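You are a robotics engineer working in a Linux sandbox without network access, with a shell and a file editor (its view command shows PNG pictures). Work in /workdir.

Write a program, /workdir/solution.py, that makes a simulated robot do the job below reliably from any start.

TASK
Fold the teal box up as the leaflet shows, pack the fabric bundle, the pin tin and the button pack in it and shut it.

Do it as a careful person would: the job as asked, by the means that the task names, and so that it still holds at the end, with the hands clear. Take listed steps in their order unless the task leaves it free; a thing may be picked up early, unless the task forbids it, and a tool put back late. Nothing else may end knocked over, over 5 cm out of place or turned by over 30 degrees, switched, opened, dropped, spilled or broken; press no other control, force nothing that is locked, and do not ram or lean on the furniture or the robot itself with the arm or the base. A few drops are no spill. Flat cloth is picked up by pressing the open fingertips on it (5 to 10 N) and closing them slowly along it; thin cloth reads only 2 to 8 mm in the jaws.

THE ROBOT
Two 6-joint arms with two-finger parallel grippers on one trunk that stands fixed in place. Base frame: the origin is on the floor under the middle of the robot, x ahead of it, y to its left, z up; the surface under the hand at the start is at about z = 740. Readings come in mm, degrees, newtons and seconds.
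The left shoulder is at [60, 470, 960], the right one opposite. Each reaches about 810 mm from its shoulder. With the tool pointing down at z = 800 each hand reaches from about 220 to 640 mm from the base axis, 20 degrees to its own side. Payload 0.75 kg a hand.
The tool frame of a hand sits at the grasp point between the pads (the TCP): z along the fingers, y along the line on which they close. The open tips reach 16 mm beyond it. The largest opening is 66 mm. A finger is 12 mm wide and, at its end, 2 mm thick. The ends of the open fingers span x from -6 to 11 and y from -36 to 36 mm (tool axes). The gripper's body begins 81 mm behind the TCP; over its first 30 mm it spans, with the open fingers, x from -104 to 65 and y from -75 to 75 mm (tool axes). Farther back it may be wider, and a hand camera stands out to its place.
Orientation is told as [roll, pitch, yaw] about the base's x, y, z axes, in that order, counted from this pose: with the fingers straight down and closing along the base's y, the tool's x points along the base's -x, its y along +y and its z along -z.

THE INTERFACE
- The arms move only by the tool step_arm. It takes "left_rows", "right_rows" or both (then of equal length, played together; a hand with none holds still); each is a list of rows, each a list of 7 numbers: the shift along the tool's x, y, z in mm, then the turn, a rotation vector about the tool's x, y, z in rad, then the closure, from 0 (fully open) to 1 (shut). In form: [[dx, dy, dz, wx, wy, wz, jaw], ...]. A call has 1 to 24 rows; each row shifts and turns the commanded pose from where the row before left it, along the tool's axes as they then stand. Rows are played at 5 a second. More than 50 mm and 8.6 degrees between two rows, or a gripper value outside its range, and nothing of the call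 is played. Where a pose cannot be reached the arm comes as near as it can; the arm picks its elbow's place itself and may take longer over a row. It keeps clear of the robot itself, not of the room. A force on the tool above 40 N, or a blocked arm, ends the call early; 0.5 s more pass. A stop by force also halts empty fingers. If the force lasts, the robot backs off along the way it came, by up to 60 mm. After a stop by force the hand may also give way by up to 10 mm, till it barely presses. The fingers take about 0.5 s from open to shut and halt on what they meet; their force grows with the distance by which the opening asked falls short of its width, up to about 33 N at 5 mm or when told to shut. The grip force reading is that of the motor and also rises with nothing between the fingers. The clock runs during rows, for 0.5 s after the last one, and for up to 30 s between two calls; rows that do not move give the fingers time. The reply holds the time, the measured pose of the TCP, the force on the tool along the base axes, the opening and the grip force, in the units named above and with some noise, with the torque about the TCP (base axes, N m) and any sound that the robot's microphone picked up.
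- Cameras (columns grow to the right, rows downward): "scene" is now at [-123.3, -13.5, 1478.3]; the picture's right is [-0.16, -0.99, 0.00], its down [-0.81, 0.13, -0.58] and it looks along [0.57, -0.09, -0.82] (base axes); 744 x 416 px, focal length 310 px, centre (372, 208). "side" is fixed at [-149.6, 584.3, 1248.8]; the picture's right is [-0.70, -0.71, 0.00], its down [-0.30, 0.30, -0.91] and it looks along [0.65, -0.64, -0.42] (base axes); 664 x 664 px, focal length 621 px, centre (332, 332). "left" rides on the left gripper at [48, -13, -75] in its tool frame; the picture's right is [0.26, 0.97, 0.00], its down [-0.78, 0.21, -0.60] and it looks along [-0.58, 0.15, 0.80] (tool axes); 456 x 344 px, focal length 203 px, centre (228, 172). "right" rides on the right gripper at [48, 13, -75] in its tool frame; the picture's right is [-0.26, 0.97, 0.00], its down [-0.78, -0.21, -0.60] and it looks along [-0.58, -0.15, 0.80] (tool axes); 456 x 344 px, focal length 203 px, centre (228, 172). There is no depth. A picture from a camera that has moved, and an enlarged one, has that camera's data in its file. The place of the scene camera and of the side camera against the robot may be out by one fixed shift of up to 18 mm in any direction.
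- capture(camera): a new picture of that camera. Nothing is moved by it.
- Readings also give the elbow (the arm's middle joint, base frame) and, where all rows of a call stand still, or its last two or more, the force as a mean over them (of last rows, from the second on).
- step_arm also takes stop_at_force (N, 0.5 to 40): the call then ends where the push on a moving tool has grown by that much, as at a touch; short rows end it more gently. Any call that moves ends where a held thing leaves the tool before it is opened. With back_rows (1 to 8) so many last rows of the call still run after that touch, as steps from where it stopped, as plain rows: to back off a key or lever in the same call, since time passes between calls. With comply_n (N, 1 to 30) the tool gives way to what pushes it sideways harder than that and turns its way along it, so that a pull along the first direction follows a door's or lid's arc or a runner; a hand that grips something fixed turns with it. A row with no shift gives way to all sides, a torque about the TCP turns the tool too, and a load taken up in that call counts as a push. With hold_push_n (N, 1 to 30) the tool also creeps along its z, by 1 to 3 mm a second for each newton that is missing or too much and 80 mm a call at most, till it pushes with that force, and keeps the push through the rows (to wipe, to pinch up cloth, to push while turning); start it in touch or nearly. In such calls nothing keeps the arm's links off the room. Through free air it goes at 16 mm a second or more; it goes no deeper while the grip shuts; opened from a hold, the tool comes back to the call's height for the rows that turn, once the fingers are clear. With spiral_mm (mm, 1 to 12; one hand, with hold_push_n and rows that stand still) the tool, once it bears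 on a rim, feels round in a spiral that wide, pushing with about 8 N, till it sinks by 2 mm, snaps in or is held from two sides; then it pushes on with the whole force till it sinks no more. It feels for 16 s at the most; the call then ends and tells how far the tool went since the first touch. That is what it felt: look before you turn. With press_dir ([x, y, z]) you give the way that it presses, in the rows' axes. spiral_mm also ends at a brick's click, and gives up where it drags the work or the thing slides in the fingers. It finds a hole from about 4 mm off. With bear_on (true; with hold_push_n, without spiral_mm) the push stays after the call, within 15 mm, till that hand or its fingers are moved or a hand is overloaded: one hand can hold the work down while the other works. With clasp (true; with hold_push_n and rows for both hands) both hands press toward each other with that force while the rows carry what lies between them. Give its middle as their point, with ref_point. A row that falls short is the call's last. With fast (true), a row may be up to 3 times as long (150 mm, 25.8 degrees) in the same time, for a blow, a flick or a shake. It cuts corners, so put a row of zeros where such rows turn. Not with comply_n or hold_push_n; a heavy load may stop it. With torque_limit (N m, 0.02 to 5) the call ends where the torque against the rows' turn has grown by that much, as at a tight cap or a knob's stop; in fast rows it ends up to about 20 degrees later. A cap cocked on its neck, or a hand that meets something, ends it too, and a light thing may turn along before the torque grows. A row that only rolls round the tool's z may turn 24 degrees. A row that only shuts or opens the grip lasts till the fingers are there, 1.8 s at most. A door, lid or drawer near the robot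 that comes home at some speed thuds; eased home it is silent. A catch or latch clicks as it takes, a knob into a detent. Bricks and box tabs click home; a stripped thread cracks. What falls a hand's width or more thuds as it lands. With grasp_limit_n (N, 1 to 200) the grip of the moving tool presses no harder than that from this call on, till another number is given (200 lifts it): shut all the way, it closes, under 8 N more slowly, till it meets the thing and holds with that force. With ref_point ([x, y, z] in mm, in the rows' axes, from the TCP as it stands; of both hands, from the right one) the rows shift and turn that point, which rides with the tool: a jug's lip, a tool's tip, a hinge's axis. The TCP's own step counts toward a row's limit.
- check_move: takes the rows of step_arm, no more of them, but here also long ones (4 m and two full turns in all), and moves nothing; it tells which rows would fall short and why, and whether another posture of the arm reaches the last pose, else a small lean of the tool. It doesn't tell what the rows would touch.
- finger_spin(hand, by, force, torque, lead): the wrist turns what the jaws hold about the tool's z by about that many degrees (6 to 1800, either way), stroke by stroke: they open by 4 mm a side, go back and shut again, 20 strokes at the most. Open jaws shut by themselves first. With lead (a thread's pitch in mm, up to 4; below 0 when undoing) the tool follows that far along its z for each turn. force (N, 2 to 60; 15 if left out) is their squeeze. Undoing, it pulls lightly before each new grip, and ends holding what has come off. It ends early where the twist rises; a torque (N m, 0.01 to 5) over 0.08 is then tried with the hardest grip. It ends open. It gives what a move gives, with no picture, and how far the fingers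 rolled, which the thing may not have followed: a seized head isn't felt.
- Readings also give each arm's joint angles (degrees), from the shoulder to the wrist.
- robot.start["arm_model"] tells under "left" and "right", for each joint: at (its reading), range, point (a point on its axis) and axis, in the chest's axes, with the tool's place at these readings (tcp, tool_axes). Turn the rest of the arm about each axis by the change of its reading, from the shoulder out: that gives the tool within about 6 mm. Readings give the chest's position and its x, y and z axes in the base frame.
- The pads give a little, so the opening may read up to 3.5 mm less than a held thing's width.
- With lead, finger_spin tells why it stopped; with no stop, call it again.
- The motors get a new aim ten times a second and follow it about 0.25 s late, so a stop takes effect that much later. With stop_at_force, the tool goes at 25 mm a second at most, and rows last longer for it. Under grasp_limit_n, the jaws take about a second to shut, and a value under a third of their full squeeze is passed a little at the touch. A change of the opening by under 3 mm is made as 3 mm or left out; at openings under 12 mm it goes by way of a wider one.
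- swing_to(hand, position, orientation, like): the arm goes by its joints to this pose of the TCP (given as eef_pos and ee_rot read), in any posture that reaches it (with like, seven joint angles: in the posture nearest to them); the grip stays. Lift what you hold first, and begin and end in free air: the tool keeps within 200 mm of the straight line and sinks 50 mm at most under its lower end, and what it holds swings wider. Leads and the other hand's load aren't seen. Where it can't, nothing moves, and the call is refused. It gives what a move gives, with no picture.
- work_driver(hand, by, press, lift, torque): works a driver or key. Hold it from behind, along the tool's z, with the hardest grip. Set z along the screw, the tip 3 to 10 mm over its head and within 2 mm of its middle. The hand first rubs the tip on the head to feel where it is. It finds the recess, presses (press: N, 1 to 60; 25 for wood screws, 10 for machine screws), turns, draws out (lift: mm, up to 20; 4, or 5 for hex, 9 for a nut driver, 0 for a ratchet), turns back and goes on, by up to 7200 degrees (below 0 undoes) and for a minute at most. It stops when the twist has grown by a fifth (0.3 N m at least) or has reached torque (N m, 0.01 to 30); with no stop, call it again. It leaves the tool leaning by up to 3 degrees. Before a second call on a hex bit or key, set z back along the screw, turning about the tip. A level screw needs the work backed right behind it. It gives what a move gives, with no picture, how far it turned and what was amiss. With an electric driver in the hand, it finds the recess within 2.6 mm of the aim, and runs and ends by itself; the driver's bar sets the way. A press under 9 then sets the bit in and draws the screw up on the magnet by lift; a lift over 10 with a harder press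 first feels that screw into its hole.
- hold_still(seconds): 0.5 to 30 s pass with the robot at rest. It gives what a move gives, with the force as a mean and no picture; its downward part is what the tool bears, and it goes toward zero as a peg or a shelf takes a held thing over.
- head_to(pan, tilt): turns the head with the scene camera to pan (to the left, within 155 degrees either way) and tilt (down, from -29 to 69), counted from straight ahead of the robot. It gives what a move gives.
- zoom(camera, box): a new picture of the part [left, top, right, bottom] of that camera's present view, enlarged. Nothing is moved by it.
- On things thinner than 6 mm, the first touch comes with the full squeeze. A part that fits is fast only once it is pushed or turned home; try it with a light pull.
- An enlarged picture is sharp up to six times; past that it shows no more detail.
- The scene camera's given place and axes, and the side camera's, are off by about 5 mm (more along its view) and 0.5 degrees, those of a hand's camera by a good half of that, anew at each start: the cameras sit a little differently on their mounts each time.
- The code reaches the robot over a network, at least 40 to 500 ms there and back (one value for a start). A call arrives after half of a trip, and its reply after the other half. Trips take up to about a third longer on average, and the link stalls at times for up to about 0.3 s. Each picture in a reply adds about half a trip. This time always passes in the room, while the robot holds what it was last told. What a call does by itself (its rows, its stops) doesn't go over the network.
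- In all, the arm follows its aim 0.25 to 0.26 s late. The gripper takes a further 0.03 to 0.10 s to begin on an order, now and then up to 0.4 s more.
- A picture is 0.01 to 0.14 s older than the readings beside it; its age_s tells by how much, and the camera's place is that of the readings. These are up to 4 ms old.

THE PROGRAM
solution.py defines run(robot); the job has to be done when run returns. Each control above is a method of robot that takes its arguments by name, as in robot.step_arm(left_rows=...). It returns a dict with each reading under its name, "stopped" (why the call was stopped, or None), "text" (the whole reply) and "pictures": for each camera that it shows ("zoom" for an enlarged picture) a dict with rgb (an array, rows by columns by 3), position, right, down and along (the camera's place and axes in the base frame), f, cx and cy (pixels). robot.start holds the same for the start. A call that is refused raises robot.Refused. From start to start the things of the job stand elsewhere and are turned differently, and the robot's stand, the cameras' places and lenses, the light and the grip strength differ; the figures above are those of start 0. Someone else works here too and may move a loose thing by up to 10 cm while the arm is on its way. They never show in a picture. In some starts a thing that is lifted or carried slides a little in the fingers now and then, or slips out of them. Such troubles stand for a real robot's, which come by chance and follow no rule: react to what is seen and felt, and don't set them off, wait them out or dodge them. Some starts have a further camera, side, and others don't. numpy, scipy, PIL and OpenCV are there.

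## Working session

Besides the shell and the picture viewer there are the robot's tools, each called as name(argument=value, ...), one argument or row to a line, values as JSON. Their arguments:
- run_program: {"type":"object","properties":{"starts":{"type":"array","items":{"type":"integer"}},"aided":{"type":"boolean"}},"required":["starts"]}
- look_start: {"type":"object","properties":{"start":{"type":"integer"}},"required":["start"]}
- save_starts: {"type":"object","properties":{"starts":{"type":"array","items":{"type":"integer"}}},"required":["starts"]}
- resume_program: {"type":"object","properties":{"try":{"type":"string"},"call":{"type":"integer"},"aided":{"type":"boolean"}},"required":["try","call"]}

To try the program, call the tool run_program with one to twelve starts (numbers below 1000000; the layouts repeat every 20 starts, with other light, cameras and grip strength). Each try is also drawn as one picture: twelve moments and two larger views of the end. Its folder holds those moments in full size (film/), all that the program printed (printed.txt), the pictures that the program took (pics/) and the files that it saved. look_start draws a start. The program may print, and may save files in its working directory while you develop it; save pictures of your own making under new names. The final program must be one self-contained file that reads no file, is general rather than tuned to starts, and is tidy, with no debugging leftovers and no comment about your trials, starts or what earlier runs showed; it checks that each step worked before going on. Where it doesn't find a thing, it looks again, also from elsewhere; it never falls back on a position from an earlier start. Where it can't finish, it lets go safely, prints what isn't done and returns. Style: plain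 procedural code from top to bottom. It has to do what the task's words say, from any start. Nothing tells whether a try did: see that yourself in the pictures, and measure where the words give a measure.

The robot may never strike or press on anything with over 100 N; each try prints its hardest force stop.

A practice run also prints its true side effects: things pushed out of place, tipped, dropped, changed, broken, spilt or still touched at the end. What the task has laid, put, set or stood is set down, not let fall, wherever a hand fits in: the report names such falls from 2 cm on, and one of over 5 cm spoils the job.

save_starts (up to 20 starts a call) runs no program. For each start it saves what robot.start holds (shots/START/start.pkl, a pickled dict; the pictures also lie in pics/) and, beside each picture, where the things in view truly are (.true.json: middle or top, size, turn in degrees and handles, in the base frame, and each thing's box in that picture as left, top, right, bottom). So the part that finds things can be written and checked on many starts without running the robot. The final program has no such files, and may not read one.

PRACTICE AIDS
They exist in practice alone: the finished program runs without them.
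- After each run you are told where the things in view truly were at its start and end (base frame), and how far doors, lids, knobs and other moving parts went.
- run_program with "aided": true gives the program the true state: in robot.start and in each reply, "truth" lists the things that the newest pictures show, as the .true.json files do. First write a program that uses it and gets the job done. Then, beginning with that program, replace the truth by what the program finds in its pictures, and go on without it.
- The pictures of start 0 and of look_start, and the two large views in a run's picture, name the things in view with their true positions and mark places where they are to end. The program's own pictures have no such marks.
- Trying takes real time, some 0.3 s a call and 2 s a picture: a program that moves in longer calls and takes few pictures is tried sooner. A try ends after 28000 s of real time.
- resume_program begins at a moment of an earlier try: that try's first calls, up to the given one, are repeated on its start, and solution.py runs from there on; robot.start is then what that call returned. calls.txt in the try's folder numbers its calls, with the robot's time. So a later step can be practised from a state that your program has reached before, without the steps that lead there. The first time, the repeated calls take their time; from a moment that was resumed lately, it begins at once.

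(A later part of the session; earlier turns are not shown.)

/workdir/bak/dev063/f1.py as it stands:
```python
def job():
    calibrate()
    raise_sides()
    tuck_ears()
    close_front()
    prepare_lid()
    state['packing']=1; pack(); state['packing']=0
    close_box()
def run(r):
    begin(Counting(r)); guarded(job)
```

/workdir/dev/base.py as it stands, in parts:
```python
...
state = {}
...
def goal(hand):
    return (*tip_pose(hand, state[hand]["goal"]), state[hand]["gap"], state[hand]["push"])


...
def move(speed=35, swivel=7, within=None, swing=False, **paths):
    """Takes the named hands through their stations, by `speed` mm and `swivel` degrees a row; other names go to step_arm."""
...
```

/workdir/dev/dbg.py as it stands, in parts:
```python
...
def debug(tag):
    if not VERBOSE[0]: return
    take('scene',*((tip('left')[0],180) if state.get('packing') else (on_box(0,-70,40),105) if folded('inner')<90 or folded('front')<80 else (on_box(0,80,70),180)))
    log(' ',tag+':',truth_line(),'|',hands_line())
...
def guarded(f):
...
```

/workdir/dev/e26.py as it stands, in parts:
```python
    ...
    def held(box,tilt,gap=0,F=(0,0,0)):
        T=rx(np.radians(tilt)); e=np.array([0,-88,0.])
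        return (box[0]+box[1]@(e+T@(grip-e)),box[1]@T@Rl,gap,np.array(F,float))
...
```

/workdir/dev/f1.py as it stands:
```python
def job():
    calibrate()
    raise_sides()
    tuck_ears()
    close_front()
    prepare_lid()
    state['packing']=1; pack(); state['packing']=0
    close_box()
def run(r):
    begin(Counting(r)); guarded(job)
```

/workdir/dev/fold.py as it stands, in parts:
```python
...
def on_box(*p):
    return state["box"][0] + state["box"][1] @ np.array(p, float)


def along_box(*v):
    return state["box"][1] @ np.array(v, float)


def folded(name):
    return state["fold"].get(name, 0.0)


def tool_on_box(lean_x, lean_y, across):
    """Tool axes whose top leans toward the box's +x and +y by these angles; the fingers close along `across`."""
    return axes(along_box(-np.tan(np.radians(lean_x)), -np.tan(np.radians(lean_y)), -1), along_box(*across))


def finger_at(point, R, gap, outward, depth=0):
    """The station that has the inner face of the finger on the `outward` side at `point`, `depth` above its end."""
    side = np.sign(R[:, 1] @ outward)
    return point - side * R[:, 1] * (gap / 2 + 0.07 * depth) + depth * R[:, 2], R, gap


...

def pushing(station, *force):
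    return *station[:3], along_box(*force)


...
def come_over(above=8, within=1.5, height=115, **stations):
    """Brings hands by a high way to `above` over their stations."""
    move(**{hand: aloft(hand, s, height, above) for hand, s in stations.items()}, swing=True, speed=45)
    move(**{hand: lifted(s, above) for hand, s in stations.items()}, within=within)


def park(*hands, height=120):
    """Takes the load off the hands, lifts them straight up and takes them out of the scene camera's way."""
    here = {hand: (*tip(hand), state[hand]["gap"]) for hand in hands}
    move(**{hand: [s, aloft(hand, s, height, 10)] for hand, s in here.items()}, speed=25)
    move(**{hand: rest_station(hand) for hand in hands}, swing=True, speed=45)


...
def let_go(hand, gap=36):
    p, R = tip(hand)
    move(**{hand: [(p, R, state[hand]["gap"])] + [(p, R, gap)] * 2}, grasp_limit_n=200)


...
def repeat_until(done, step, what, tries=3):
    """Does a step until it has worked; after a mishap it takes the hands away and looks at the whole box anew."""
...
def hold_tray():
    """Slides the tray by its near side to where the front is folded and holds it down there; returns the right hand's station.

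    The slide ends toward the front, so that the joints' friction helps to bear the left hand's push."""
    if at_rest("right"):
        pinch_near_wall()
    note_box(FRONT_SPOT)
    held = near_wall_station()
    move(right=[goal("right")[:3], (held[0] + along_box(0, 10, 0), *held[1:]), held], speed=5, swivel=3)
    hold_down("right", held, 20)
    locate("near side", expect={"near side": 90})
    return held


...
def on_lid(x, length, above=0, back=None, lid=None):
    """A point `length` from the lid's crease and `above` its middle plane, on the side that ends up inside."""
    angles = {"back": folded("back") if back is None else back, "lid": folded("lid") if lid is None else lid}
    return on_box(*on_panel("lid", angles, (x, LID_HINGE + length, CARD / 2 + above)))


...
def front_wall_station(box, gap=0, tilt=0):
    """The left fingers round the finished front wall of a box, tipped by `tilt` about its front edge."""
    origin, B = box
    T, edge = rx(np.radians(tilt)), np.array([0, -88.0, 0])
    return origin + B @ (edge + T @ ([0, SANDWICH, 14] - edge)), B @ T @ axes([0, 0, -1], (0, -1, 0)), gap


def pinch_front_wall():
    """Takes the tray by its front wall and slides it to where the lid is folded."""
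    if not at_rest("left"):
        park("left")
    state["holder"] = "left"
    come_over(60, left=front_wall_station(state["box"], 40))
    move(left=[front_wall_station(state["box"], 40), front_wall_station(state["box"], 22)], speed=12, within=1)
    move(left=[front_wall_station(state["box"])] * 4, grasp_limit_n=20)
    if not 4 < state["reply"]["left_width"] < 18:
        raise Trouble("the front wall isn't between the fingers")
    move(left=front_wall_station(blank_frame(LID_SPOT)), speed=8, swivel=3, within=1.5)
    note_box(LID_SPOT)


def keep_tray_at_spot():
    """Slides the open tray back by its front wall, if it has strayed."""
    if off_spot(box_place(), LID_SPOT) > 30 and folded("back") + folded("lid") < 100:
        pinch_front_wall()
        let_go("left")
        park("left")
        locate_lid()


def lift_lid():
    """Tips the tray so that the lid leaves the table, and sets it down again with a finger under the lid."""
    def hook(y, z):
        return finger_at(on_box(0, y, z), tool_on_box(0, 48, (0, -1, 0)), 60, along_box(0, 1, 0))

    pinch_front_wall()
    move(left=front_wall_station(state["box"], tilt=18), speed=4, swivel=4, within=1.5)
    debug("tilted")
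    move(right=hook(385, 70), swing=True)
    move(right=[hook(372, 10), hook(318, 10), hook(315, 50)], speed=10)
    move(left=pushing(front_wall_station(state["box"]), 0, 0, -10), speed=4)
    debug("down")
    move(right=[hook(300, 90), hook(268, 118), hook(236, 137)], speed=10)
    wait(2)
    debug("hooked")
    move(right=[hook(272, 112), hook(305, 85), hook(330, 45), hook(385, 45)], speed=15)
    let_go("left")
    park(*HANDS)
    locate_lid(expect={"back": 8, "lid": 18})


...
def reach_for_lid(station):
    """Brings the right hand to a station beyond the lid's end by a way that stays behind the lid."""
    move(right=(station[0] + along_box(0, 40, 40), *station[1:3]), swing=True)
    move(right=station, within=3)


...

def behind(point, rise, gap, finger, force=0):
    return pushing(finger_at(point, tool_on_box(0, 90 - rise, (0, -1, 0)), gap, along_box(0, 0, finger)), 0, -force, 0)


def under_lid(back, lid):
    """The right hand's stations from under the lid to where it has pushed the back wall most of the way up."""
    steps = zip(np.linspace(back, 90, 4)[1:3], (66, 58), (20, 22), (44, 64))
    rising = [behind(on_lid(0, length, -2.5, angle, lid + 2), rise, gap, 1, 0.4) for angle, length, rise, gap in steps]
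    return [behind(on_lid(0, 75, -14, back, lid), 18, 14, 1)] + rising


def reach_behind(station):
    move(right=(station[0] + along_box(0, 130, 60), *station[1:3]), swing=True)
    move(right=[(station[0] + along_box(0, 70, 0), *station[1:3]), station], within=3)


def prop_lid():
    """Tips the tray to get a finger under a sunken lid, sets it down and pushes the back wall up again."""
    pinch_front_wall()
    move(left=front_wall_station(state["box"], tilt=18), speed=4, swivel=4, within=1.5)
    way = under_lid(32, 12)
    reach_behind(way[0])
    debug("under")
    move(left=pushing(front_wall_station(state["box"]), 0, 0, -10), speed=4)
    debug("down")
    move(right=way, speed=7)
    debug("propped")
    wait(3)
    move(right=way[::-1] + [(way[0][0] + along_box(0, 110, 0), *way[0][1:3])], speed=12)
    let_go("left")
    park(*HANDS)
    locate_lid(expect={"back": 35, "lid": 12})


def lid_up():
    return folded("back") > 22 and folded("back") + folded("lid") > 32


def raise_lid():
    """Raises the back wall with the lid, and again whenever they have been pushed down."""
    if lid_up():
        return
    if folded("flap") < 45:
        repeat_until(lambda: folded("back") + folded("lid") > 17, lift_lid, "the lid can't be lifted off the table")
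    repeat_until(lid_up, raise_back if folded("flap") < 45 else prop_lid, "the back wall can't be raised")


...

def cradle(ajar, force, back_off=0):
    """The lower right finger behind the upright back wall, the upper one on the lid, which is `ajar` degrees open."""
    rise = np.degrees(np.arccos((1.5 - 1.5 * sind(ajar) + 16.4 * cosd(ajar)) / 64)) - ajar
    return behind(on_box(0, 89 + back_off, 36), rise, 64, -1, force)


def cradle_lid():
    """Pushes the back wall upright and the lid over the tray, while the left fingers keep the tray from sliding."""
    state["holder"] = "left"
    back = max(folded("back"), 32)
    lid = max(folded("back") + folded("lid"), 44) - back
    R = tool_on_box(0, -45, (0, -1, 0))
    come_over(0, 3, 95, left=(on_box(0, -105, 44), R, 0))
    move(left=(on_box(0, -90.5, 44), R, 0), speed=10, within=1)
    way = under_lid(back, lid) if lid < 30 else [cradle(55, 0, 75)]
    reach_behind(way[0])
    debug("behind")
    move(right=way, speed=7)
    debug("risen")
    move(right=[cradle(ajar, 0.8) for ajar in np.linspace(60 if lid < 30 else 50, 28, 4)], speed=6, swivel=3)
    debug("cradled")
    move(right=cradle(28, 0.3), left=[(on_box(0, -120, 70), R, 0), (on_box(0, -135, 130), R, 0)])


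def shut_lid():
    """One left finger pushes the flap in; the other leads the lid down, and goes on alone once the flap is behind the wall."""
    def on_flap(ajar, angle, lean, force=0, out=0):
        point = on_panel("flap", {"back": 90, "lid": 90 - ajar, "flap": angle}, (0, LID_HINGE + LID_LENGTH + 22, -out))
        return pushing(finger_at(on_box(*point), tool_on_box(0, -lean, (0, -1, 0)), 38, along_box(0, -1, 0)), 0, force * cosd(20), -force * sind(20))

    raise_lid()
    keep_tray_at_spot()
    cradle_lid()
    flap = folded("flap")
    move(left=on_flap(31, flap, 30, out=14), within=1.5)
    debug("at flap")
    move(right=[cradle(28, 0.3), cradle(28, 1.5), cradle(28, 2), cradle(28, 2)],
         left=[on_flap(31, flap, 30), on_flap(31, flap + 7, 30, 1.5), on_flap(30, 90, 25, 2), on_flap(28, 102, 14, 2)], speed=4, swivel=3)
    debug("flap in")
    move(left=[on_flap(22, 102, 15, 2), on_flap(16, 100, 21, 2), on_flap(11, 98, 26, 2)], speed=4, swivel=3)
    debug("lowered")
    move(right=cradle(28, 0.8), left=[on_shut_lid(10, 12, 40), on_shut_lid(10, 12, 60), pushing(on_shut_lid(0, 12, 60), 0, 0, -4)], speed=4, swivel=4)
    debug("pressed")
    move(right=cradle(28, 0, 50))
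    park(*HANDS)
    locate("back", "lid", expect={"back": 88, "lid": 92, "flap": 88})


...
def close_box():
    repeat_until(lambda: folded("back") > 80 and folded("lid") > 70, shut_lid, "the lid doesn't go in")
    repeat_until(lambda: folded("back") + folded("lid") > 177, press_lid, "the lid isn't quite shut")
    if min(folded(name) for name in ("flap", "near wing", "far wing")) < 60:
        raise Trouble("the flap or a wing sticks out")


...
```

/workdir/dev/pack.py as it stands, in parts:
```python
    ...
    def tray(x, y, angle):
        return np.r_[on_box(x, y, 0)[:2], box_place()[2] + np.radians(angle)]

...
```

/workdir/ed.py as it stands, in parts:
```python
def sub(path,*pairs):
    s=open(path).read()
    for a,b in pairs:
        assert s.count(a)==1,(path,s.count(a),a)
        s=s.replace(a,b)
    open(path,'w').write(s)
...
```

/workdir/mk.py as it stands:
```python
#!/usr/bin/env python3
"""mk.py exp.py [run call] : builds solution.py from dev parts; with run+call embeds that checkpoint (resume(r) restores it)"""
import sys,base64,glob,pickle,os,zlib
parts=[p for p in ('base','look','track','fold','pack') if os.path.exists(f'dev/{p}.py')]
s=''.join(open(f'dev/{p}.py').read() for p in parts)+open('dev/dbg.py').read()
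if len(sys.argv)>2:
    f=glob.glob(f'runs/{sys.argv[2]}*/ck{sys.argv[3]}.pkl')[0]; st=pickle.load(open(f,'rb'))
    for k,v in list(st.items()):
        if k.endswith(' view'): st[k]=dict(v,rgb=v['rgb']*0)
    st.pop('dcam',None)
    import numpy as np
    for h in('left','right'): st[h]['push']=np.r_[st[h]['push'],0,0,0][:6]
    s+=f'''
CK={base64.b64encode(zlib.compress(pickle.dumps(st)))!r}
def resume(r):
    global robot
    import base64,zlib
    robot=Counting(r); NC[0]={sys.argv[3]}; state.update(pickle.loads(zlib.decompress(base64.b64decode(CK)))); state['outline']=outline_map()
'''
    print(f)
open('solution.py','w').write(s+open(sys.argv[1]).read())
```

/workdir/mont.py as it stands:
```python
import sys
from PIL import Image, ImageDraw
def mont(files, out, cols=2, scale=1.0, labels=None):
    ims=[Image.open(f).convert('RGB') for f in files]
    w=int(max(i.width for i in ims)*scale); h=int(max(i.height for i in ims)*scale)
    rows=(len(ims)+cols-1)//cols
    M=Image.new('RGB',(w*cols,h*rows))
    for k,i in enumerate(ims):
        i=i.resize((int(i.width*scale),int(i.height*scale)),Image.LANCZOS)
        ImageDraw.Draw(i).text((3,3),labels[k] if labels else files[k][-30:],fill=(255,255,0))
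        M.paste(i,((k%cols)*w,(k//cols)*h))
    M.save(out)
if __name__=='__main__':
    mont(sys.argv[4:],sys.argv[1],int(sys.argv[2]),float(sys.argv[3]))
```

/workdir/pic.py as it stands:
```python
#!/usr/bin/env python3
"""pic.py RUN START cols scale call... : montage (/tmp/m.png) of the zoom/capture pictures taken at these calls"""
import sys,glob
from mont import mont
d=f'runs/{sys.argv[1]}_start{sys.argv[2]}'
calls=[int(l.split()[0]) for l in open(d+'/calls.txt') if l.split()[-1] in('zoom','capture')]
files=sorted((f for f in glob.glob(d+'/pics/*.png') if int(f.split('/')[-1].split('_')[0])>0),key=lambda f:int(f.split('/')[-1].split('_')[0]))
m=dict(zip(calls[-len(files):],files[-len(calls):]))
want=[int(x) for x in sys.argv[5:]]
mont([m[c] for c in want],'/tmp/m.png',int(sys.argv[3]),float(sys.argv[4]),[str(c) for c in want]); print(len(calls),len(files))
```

```bash
cd /workdir && cat ed.py && cat > /tmp/e.py <<'EOF'
import re
p='dev/fold.py'; s=open(p).read()
a=s.index('def behind(point'); b=s.index('def lid_up():')
s=s[:a]+s[b:]
s=s.replace('''    if lid_up():
        return
    if folded("flap") < 45:
        repeat_until(lambda: folded("back") + folded("lid") > 17, lift_lid, "the lid can't be lifted off the table")
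    repeat_until(lid_up, raise_back if folded("flap") < 45 else prop_lid, "the back wall can't be raised")
''','''    if not lid_up() and folded("flap") < 45:
        repeat_until(lambda: folded("back") + folded("lid") > 17, lift_lid, "the lid can't be lifted off the table")
        repeat_until(lid_up, raise_back, "the back wall can't be raised")
''')
s=s.replace('''def cradle(ajar, force, back_off=0):''','''def behind(point, rise, gap, finger, force=0):
    return pushing(finger_at(point, tool_on_box(0, 90 - rise, (0, -1, 0)), gap, along_box(0, 0, finger)), 0, -force, 0)


def cradle(ajar, force, back_off=0):''')
a=s.index('def cradle_lid():'); b=s.index('def shut_lid():')
s=s[:a]+'''def under_lid(back, lid):
    """The right hand's stations from under the lid to where it has pushed the back wall most of the way up."""
    steps = zip(np.linspace(back, 90, 4)[1:3], (66, 58), (20, 22), (44, 64))
    rising = [behind(on_lid(0, length, -2.5, angle, lid + 2), rise, gap, 1, 0.4) for angle, length, rise, gap in steps]
    return [behind(on_lid(0, 75, -14, back, lid), 18, 14, 1)] + rising


def cradle_lid():
    """Pushes the back wall upright and the lid over the tray, while the left fingers keep the tray from sliding.

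    To get the right fingers under a lid that has sunk, the left hand first tips the tray."""
    state["holder"] = "left"
    sunken = not lid_up()
    if sunken:
        tip_tray()
    back = max(folded("back"), 32)
    lid = 12 if sunken else max(folded("back") + folded("lid"), 44) - back
    way = under_lid(back, lid) if lid < 30 else [cradle(55, 0, 75)]
    move(right=(way[0][0] + along_box(0, 130, 60), *way[0][1:3]), swing=True)
    move(right=[(way[0][0] + along_box(0, 70, 0), *way[0][1:3]), way[0]], within=3)
    debug("behind")
    if sunken:
        move(left=front_wall_station(state["box"]), speed=4)
        let_go("left")
        park("left")
        debug("down")
    R = tool_on_box(0, -45, (0, -1, 0))
    come_over(0, 3, 95, left=(on_box(0, -105, 44), R, 0))
    move(left=(on_box(0, -90.5, 44), R, 0), speed=10, within=1)
    move(right=way, speed=7)
    debug("risen")
    move(right=[cradle(ajar, 0.8) for ajar in np.linspace(60 if lid < 30 else 50, 28, 4)], speed=6, swivel=3)
    debug("cradled")
    move(right=cradle(28, 0.3), left=[(on_box(0, -120, 70), R, 0), (on_box(0, -135, 130), R, 0)])


'''+s[b:]
s=s.replace('''    raise_lid()
    keep_tray_at_spot()
    cradle_lid()''','''    keep_tray_at_spot()
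    cradle_lid()''')
s=s.replace('''def lift_lid():''','''def tip_tray():
    pinch_front_wall()
    move(left=front_wall_station(state["box"], tilt=18), speed=4, swivel=4, within=1.5)


def lift_lid():''')
s=s.replace('''    pinch_front_wall()
    move(left=front_wall_station(state["box"], tilt=18), speed=4, swivel=4, within=1.5)
    debug("tilted")''','''    tip_tray()
    debug("tilted")''')
open(p,'w').write(s)
EOF
python3 /tmp/e.py && grep -n "tip_tray\|prop_lid\|reach_behind" dev/*.py | grep -v "^dev/[a-eg]" ; python3 mk.py dev/f1.py && LID=-2 python3 dev/fake.py | tail -12
cat > dev/g10.py <<'EOF'
def job():
    state['packing']=0
    close_box()
def run(r):
    resume(r); guarded(job); print(''.join(re.sub(r' (RS|LS|RBE|LBE|FW|WT|IW|RFE|LFE)=[\d/na]+','',l)[:130].strip()+'\n' for l in open('log.txt') if not re.search('scene |left (fab|pin|but)',l)))
EOF
ls runs/067_start44/ck*; head -3 runs/067_start44/log.txt
```

```text
def sub(path,*pairs):
    s=open(path).read()
    for a,b in pairs:
        assert s.count(a)==1,(path,s.count(a),a)
        s=s.replace(a,b)
    open(path,'w').write(s)
def cut(path,start,end,new):
    s=open(path).read(); i=s.index(start); j=s.index(end,i) if end else len(s)
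    open(path,'w').write(s[:i]+new+s[j:])
dev/fold.py:412:def tip_tray():
dev/fold.py:422:    tip_tray()
dev/fold.py:613:        tip_tray()
! repeat_until:1011 tip_up:1052 n16 apart72 | r q4>42 reach502 plat14 dq2 body93 box999 q=[ 64  36  96 -10  42 146] | l q4>50 reach568 plat161 dq0 body42 box999 q=[ -40   61   53  -29   50 -128]
! tip_up:1053 park:963 n11 apart90 | l q4>50 reach574 plat161 dq3 body42 box999 q=[ -40   51   50  -25   62 -135] | r q4>42 reach463 plat14 dq3 body93 box999 q=[ 64  25  92  -8  58 143]
! shut_lid:1551 park:964 n14 apart167 | l q4>59 reach482 plat148 dq8 body208 box81 q=[-13  -5 112   0  73  67] | r q4>45 reach417 plat148 dq5 body153 box1 q=[  1  -7 114   0  73 -79]
calls, seconds [203, 550.1999999999996]
runs/067_start44/ck635.pkl
runs/067_start44/ck667.pkl
runs/067_start44/ck693.pkl
runs/067_start44/ck722.pkl
runs/067_start44/ck726.pkl
runs/067_start44/ck753.pkl
runs/067_start44/ck776.pkl
runs/067_start44/ck803.pkl
runs/067_start44/ck807.pkl
runs/067_start44/ck834.pkl
runs/067_start44/ck861.pkl
runs/067_start44/ck888.pkl
runs/067_start44/ck892.pkl
[635] locate_lid: at [402  15] y182 err [-0.4  0.   0.4] t0 ag 0.94 BW=0/0 L=3/4 LF=68/67 RBE=84/nan LBE=83/nan ; WT=85 IW=94
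[655]   under: box [401, 23, 756] y-178 t9 RS=89 LS=89 LBE=83 FW=90 WT=86 IW=95 BW=9 L=12 LF=78 RW=87 LW=92 | l p=[  0 -91  14] e=[ 0 -3 -1] F=[-2 -3 10] w=10.1 | r p=[ -2 196  64] e=[-2  1  0] F=[ 2 12  8] w=12.8
[657]   down: box [400, 21, 741] y-178 t0 RS=89 LS=89 RBE=84 FW=90 WT=86 IW=95 BW=29 L=11 LF=67 RW=87 LW=92 | l p=[  0 -88  12] e=[ 0 -5 -2] F=[  6 -13  12] w=8.4 | r p=[  8 186  63] e=[  8 -10  -1] F=[2 1 4] w=13.9
```

```bash
cd /workdir && head -12 runs/067_start44/log.txt | sed -E 's/ (RS|LS|RBE|LBE|FW|WT|IW|RFE|LFE)=[0-9/na]+//g' | cut -c1-220; python3 pic.py 067 44 2 1 655 657 659 667
```

```text
[635] locate_lid: at [402  15] y182 err [-0.4  0.   0.4] t0 ag 0.94 BW=0/0 L=3/4 LF=68/67 ;
[655]   under: box [401, 23, 756] y-178 t9 BW=9 L=12 LF=78 RW=87 LW=92 | l p=[  0 -91  14] e=[ 0 -3 -1] F=[-2 -3 10] w=10.1 | r p=[ -2 196  64] e=[-2  1  0] F=[ 2 12  8] w=12.8
[657]   down: box [400, 21, 741] y-178 t0 BW=29 L=11 LF=67 RW=87 LW=92 | l p=[  0 -88  12] e=[ 0 -5 -2] F=[  6 -13  12] w=8.4 | r p=[  8 186  63] e=[  8 -10  -1] F=[2 1 4] w=13.9
[659]   propped: box [400, 21, 741] y-178 t0 BW=71 L=13 RW=87 LW=92 | l p=[  0 -88  12] e=[ 0 -5 -2] F=[  7 -13  11] w=8.4 | r p=[  7 119  73] e=[ 7 -5 -4] F=[6 5 5] w=64.4
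[667] locate_lid: at [401  20] y182 err [ 1. -1. -0.] t0 ag 0.93 BW=18/18 L=7/7 LF=68/67 ;
[681]   under: box [401, 21, 767] y-177 t17 BW=17 L=7 LF=67 RW=87 LW=92 | l p=[ -1 -88  15] e=[-1 -1  0] F=[ 1 -1  0] w=8.7 | r p=[ -2 195  64] e=[-2  0  0] F=[-1 -1 -5] w=13.6
[683]   down: box [401, 20, 741] y-177 t0 BW=29 L=9 LF=67 RW=87 LW=92 | l p=[ -1 -87  14] e=[-1 -4  0] F=[  6 -10  12] w=8.4 | r p=[ -2 196  64] e=[-2  0  0] F=[-1 -1 -4] w=13.6
[685]   propped: box [401, 20, 742] y-177 t0 BW=69 L=12 RW=87 LW=92 | l p=[ -1 -87  14] e=[-1 -4  0] F=[  6 -10  12] w=8.4 | r p=[  2 124  74] e=[ 2  1 -3] F=[7 5 4] w=63.8
[693] locate_lid: at [401  20] y182 err [ 0.1 -0.5 -0.8] t0 ag 0.93 BW=18/nan L=8/7 LF=65/67 ; 
[710]   under: box [398, 19, 766] y-178 t17 BW=17 L=7 LF=67 RW=87 LW=92 | l p=[  0 -87  16] e=[0 0 1] F=[-9 10 -6] w=8.7 | r p=[ -2 194  63] e=[-2 -2  0] F=[8 3 5] w=13.6
[712]   down: box [398, 19, 741] y-177 t0 BW=30 L=9 LF=67 RW=87 LW=92 | l p=[  1 -86  15] e=[ 1 -3  1] F=[  7 -11  17] w=8.4 | r p=[ -2 194  63] e=[-2 -2 -1] F=[8 3 5] w=13.6
[714]   propped: box [398, 19, 741] y-177 t0 BW=71 L=12 RW=87 LW=92 | l p=[  1 -86  15] e=[ 1 -3  1] F=[  7 -11  15] w=8.4 | r p=[ -2 122  78] e=[-2 -1  0] F=[8 6 6] w=64.1
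249 71
```

View /tmp/m.png

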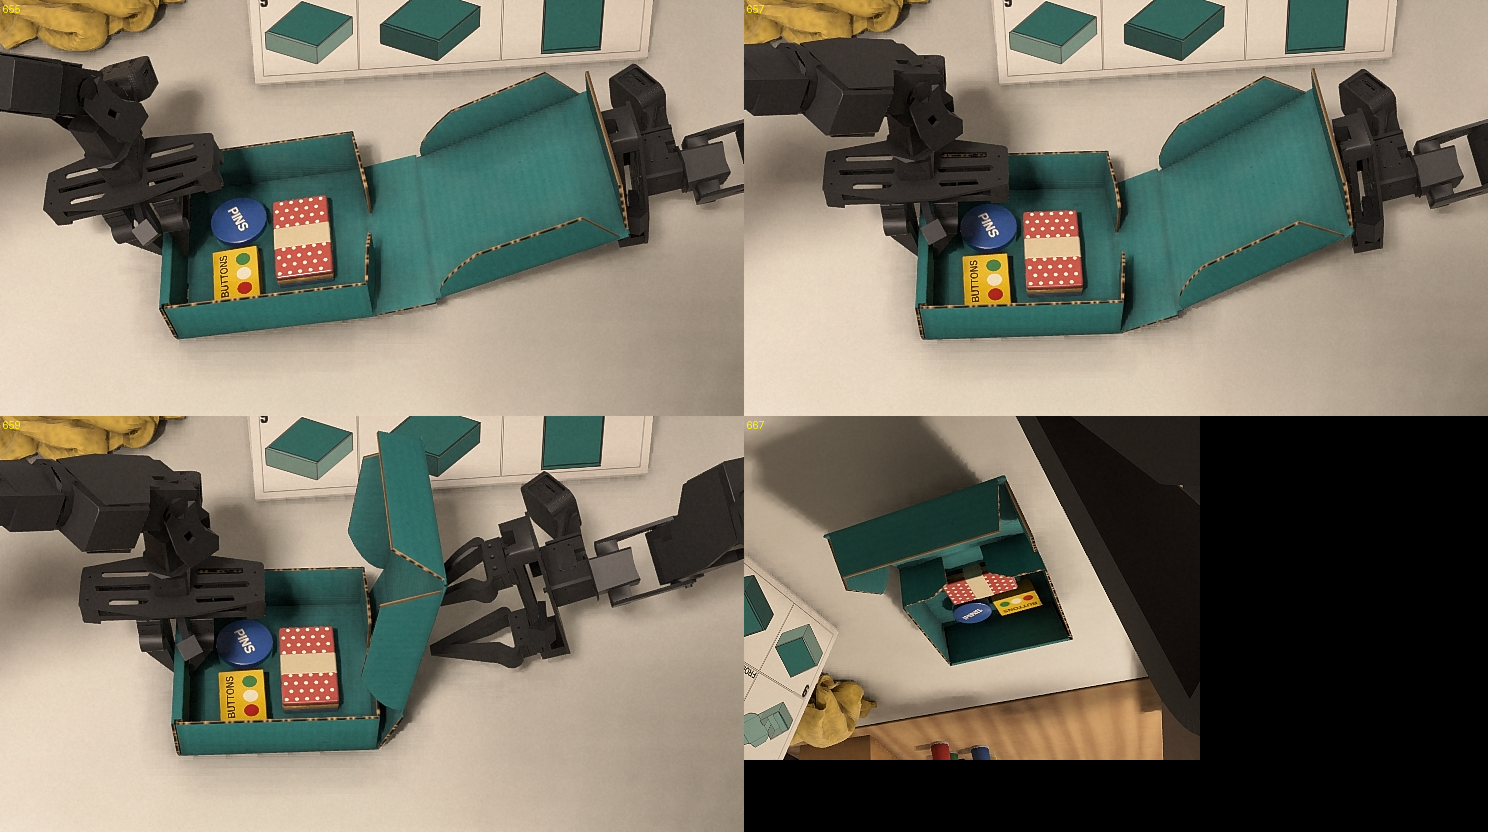

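```bash
cd /workdir && cat > /tmp/e.py <<'EOF'
import sys; sys.path.insert(0,'.')
from ed import *
sub('dev/fold.py',
('''def pushing(station, *force):''','''def shifted(station, *by):
    return station[0] + along_box(*by), *station[1:3]


def pushing(station, *force):'''),
('''    move(right=(station[0] + along_box(0, 40, 40), *station[1:3]), swing=True)''','''    move(right=shifted(station, 0, 40, 40), swing=True)'''),
('''    move(right=[goal("right")[:3], (held[0] + along_box(0, 10, 0), *held[1:]), held], speed=5, swivel=3)''','''    move(right=[goal("right")[:3], shifted(held, 0, 10, 0), held], speed=5, swivel=3)'''),
('''    move(right=(way[0][0] + along_box(0, 130, 60), *way[0][1:3]), swing=True)
    move(right=[(way[0][0] + along_box(0, 70, 0), *way[0][1:3]), way[0]], within=3)
''','''    if sunken:
        way[0] = shifted(way[0], 0, 25, 0)
    move(right=shifted(way[0], 0, 130, 60), swing=True)
    move(right=[shifted(way[0], 0, 70, 0), way[0]], within=3)
'''))
EOF
python3 /tmp/e.py; python3 mk.py dev/g10.py 067_start44 635
```

```text
runs/067_start44/ck635.pkl
```

resume_program(
  try="067_start44",
  call=635,
  aided=true,
)

```text
start 44: the program ran to its end; ended at 1247 s after 56 calls; force stops 0; side effects: none; picture: runs/068_start44/film.png
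truly, at the start (base frame, mm): teal box middle [463.0, -91.0, 741.0], turned -167.0 degrees; fabric bundle middle [265.0, 226.0, 749.0], turned -151.0 degrees; teal box inside top [463.0, -93.0, 743.0], turned -167.0 degrees; pin tin middle [370.0, 362.0, 749.0], turned -96.0 degrees; button pack middle [470.0, 261.0, 749.0], turned -87.0 degrees; teal box right side middle [359.0, -116.0, 741.0], turned to -0.0 degrees (shut 90.0, open 0.0); teal box right front ear middle [333.0, -6.0, 741.0], turned to -0.0 degrees (shut 90.0, open 0.0); teal box front wall middle [437.0, 18.0, 741.0], turned to -0.0 degrees (shut 90.0, open 0.0); teal box wall top middle [430.0, 46.0, 741.0], turned to -0.0 degrees (shut 90.0, open 0.0); teal box right back ear middle [384.0, -225.0, 741.0], turned to 0.0 degrees (shut 90.0, open 0.0); teal box inner wall middle [424.0, 74.0, 741.0], turned to -0.0 degrees (shut 90.0, open 0.0); teal box back wall middle [489.0, -201.0, 741.0], turned to -0.0 degrees (shut 90.0, open 0.0); teal box left side middle [567.0, -67.0, 741.0], turned to -0.0 degrees (shut 90.0, open 0.0); teal box left front ear middle [541.0, 43.0, 741.0], turned to -0.0 degrees (shut 90.0, open 0.0); teal box right lid wing middle [420.0, -330.0, 741.0], turned to 0.0 degrees (shut 90.0, open 0.0); teal box left back ear middle [593.0, -175.0, 741.0], turned to 0.0 degrees (shut 90.0, open 0.0)
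truly, at the end (base frame, mm): teal box middle [402.0, 19.0, 741.0], turned -177.0 degrees; fabric bundle middle [401.0, -9.0, 752.0], turned 4.0 degrees; teal box inside top [402.0, 18.0, 743.0], turned -177.0 degrees; pin tin middle [425.0, 49.0, 752.0], turned -152.0 degrees; button pack middle [365.0, 48.0, 752.0], turned 5.0 degrees; folded yellow t-shirt middle [368.0, -653.0, 771.0], turned -89.0 degrees; folded yellow t-shirt middle [366.0, -650.0, 750.0], turned -91.0 degrees; teal box wall top middle [398.0, 103.0, 793.0], turned to 84.8 degrees (shut 90.0, open 0.0); teal box front wall middle [398.0, 106.0, 767.0], turned to 89.5 degrees (shut 90.0, open 0.0); teal box right front ear middle [346.0, 100.0, 767.0], turned to 89.6 degrees (shut 90.0, open 0.0); teal box inner wall middle [398.0, 99.0, 768.0], turned to 94.4 degrees (shut 90.0, open 0.0); teal box lid flap middle [398.0, 95.0, 768.0], turned to 86.3 degrees (shut 90.0, open 0.0); thread cone middle [645.0, 615.0, 771.0], turned -90.0 degrees; teal box lid middle [402.0, 12.0, 791.0], turned to 93.5 degrees (shut 90.0, open 0.0); teal box right side middle [320.0, 16.0, 767.0], turned to 89.6 degrees (shut 90.0, open 0.0); teal box right lid wing middle [324.0, 12.0, 771.0], turned to 87.9 degrees (shut 90.0, open 0.0)
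truly, parts that move: teal box right side turns from 90 (shut) to 0 (open) degrees: -0 at the start, -0 to 89.6 on the way, 89.6 at the end; teal box right front ear turns from 90 (shut) to 0 (open) degrees: -0 at the start, -0 to 89.6 on the way, 89.6 at the end; teal box front wall turns from 90 (shut) to 0 (open) degrees: -0 at the start, -0 to 89.6 on the way, 89.5 at the end; teal box wall top turns from 90 (shut) to 0 (open) degrees: -0 at the start, -0 to 85.7 on the way, 84.8 at the end; teal box right back ear turns from 90 (shut) to 0 (open) degrees: 0 at the start, 0 to 91.1 on the way, 89.4 at the end; teal box inner wall turns from 90 (shut) to 0 (open) degrees: -0 at the start, -0 to 94.8 on the way, 94.4 at the end; teal box back wall turns from 90 (shut) to 0 (open) degrees: -0 at the start, -0 to 90.5 on the way, 87.6 at the end; teal box left side turns from 90 (shut) to 0 (open) degrees: -0 at the start, -0 to 89.6 on the way, 89.6 at the end
end 691 box [402, 19, 741] y-177 t0 RS=90 LS=90 RFE=90 FW=90 WT=85 IW=94 L=94 LF=86 RW=88
[657]   behind: box [401, 21, 768] y-178 t17 L=4 LF=67 RW=87 LW=92 | l p=[  1 -88  15] e=[1 0 0] F=[-6  5 -8] w=8.4 | r p=[  1 221
[662]   down: box [402, 17, 741] y-178 t0 BW=26 L=9 LF=67 RW=87 LW=92 | r p=[  0 220  65] e=[0 0 1] F=[7 2 6] w=13.9
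[670]   risen: box [402, 17, 741] y-178 t0 BW=70 L=13 RW=87 LW=92 | l p=[  0 -90  44] e=[0 1 0] F=[-1  1  3] w=0.0 | r p=[  2 125
[672]   cradled: box [402, 17, 741] y-178 t0 BW=90 L=62 LF=67 RW=87 LW=92 | l p=[  0 -90  44] e=[0 0 0] F=[-2  0  2] w=0.0 | r p=[
[679]   at flap: box [402, 18, 741] y-178 t0 BW=90 L=61 LF=67 RW=87 LW=92 | l p=[ -2 -64 145] e=[-2  0  0] F=[ 7 -8  0] w=38.0 | r
[681]   flap in: box [401, 18, 741] y-177 t0 BW=88 L=68 LF=110 RW=87 LW=92 | l p=[  1 -45 114] e=[1 2 1] F=[  8 -16   2] w=39.1 |
[683]   lowered: box [401, 19, 741] y-177 t0 BW=87 L=84 LF=110 RW=88 LW=91 | l p=[  3 -56  75] e=[3 4 5] F=[-7  3 -1] w=39.1 | r p
[685]   pressed: box [402, 19, 741] y-177 t0 BW=89 L=94 LF=86 RW=88 LW=91 | l p=[  1 -75  43] e=[ 1 -2 -5] F=[-1  2  6] w=59.7 | r
[691] shut_lid: at [402  19] y183 err [ 0.   0.  -0.4] t0 ag 0.92 BW=87/nan L=94/94 ;
```

```bash
cd /workdir && python3 mk.py dev/f1.py && LID=-2 python3 dev/fake.py | tail -4 | cut -c1-150; mkdir -p bak/dev068 && cp dev/{base,look,track,fold,pack,main,dbg}.py bak/dev068/
```

```text
! repeat_until:1015 tip_up:1056 n16 apart72 | r q4>42 reach502 plat14 dq2 body93 box999 q=[ 64  36  96 -10  42 146] | l q4>50 reach568 plat161 dq0 bod
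! tip_up:1057 park:967 n11 apart90 | l q4>50 reach574 plat161 dq3 body42 box999 q=[ -40   51   50  -25   62 -135] | r q4>42 reach463 plat14 dq3 body93
! shut_lid:1557 park:968 n14 apart167 | l q4>59 reach482 plat148 dq8 body208 box81 q=[-13  -5 112   0  73  67] | r q4>45 reach417 plat148 dq5 body153 
calls, seconds [203, 550.1999999999996]
```

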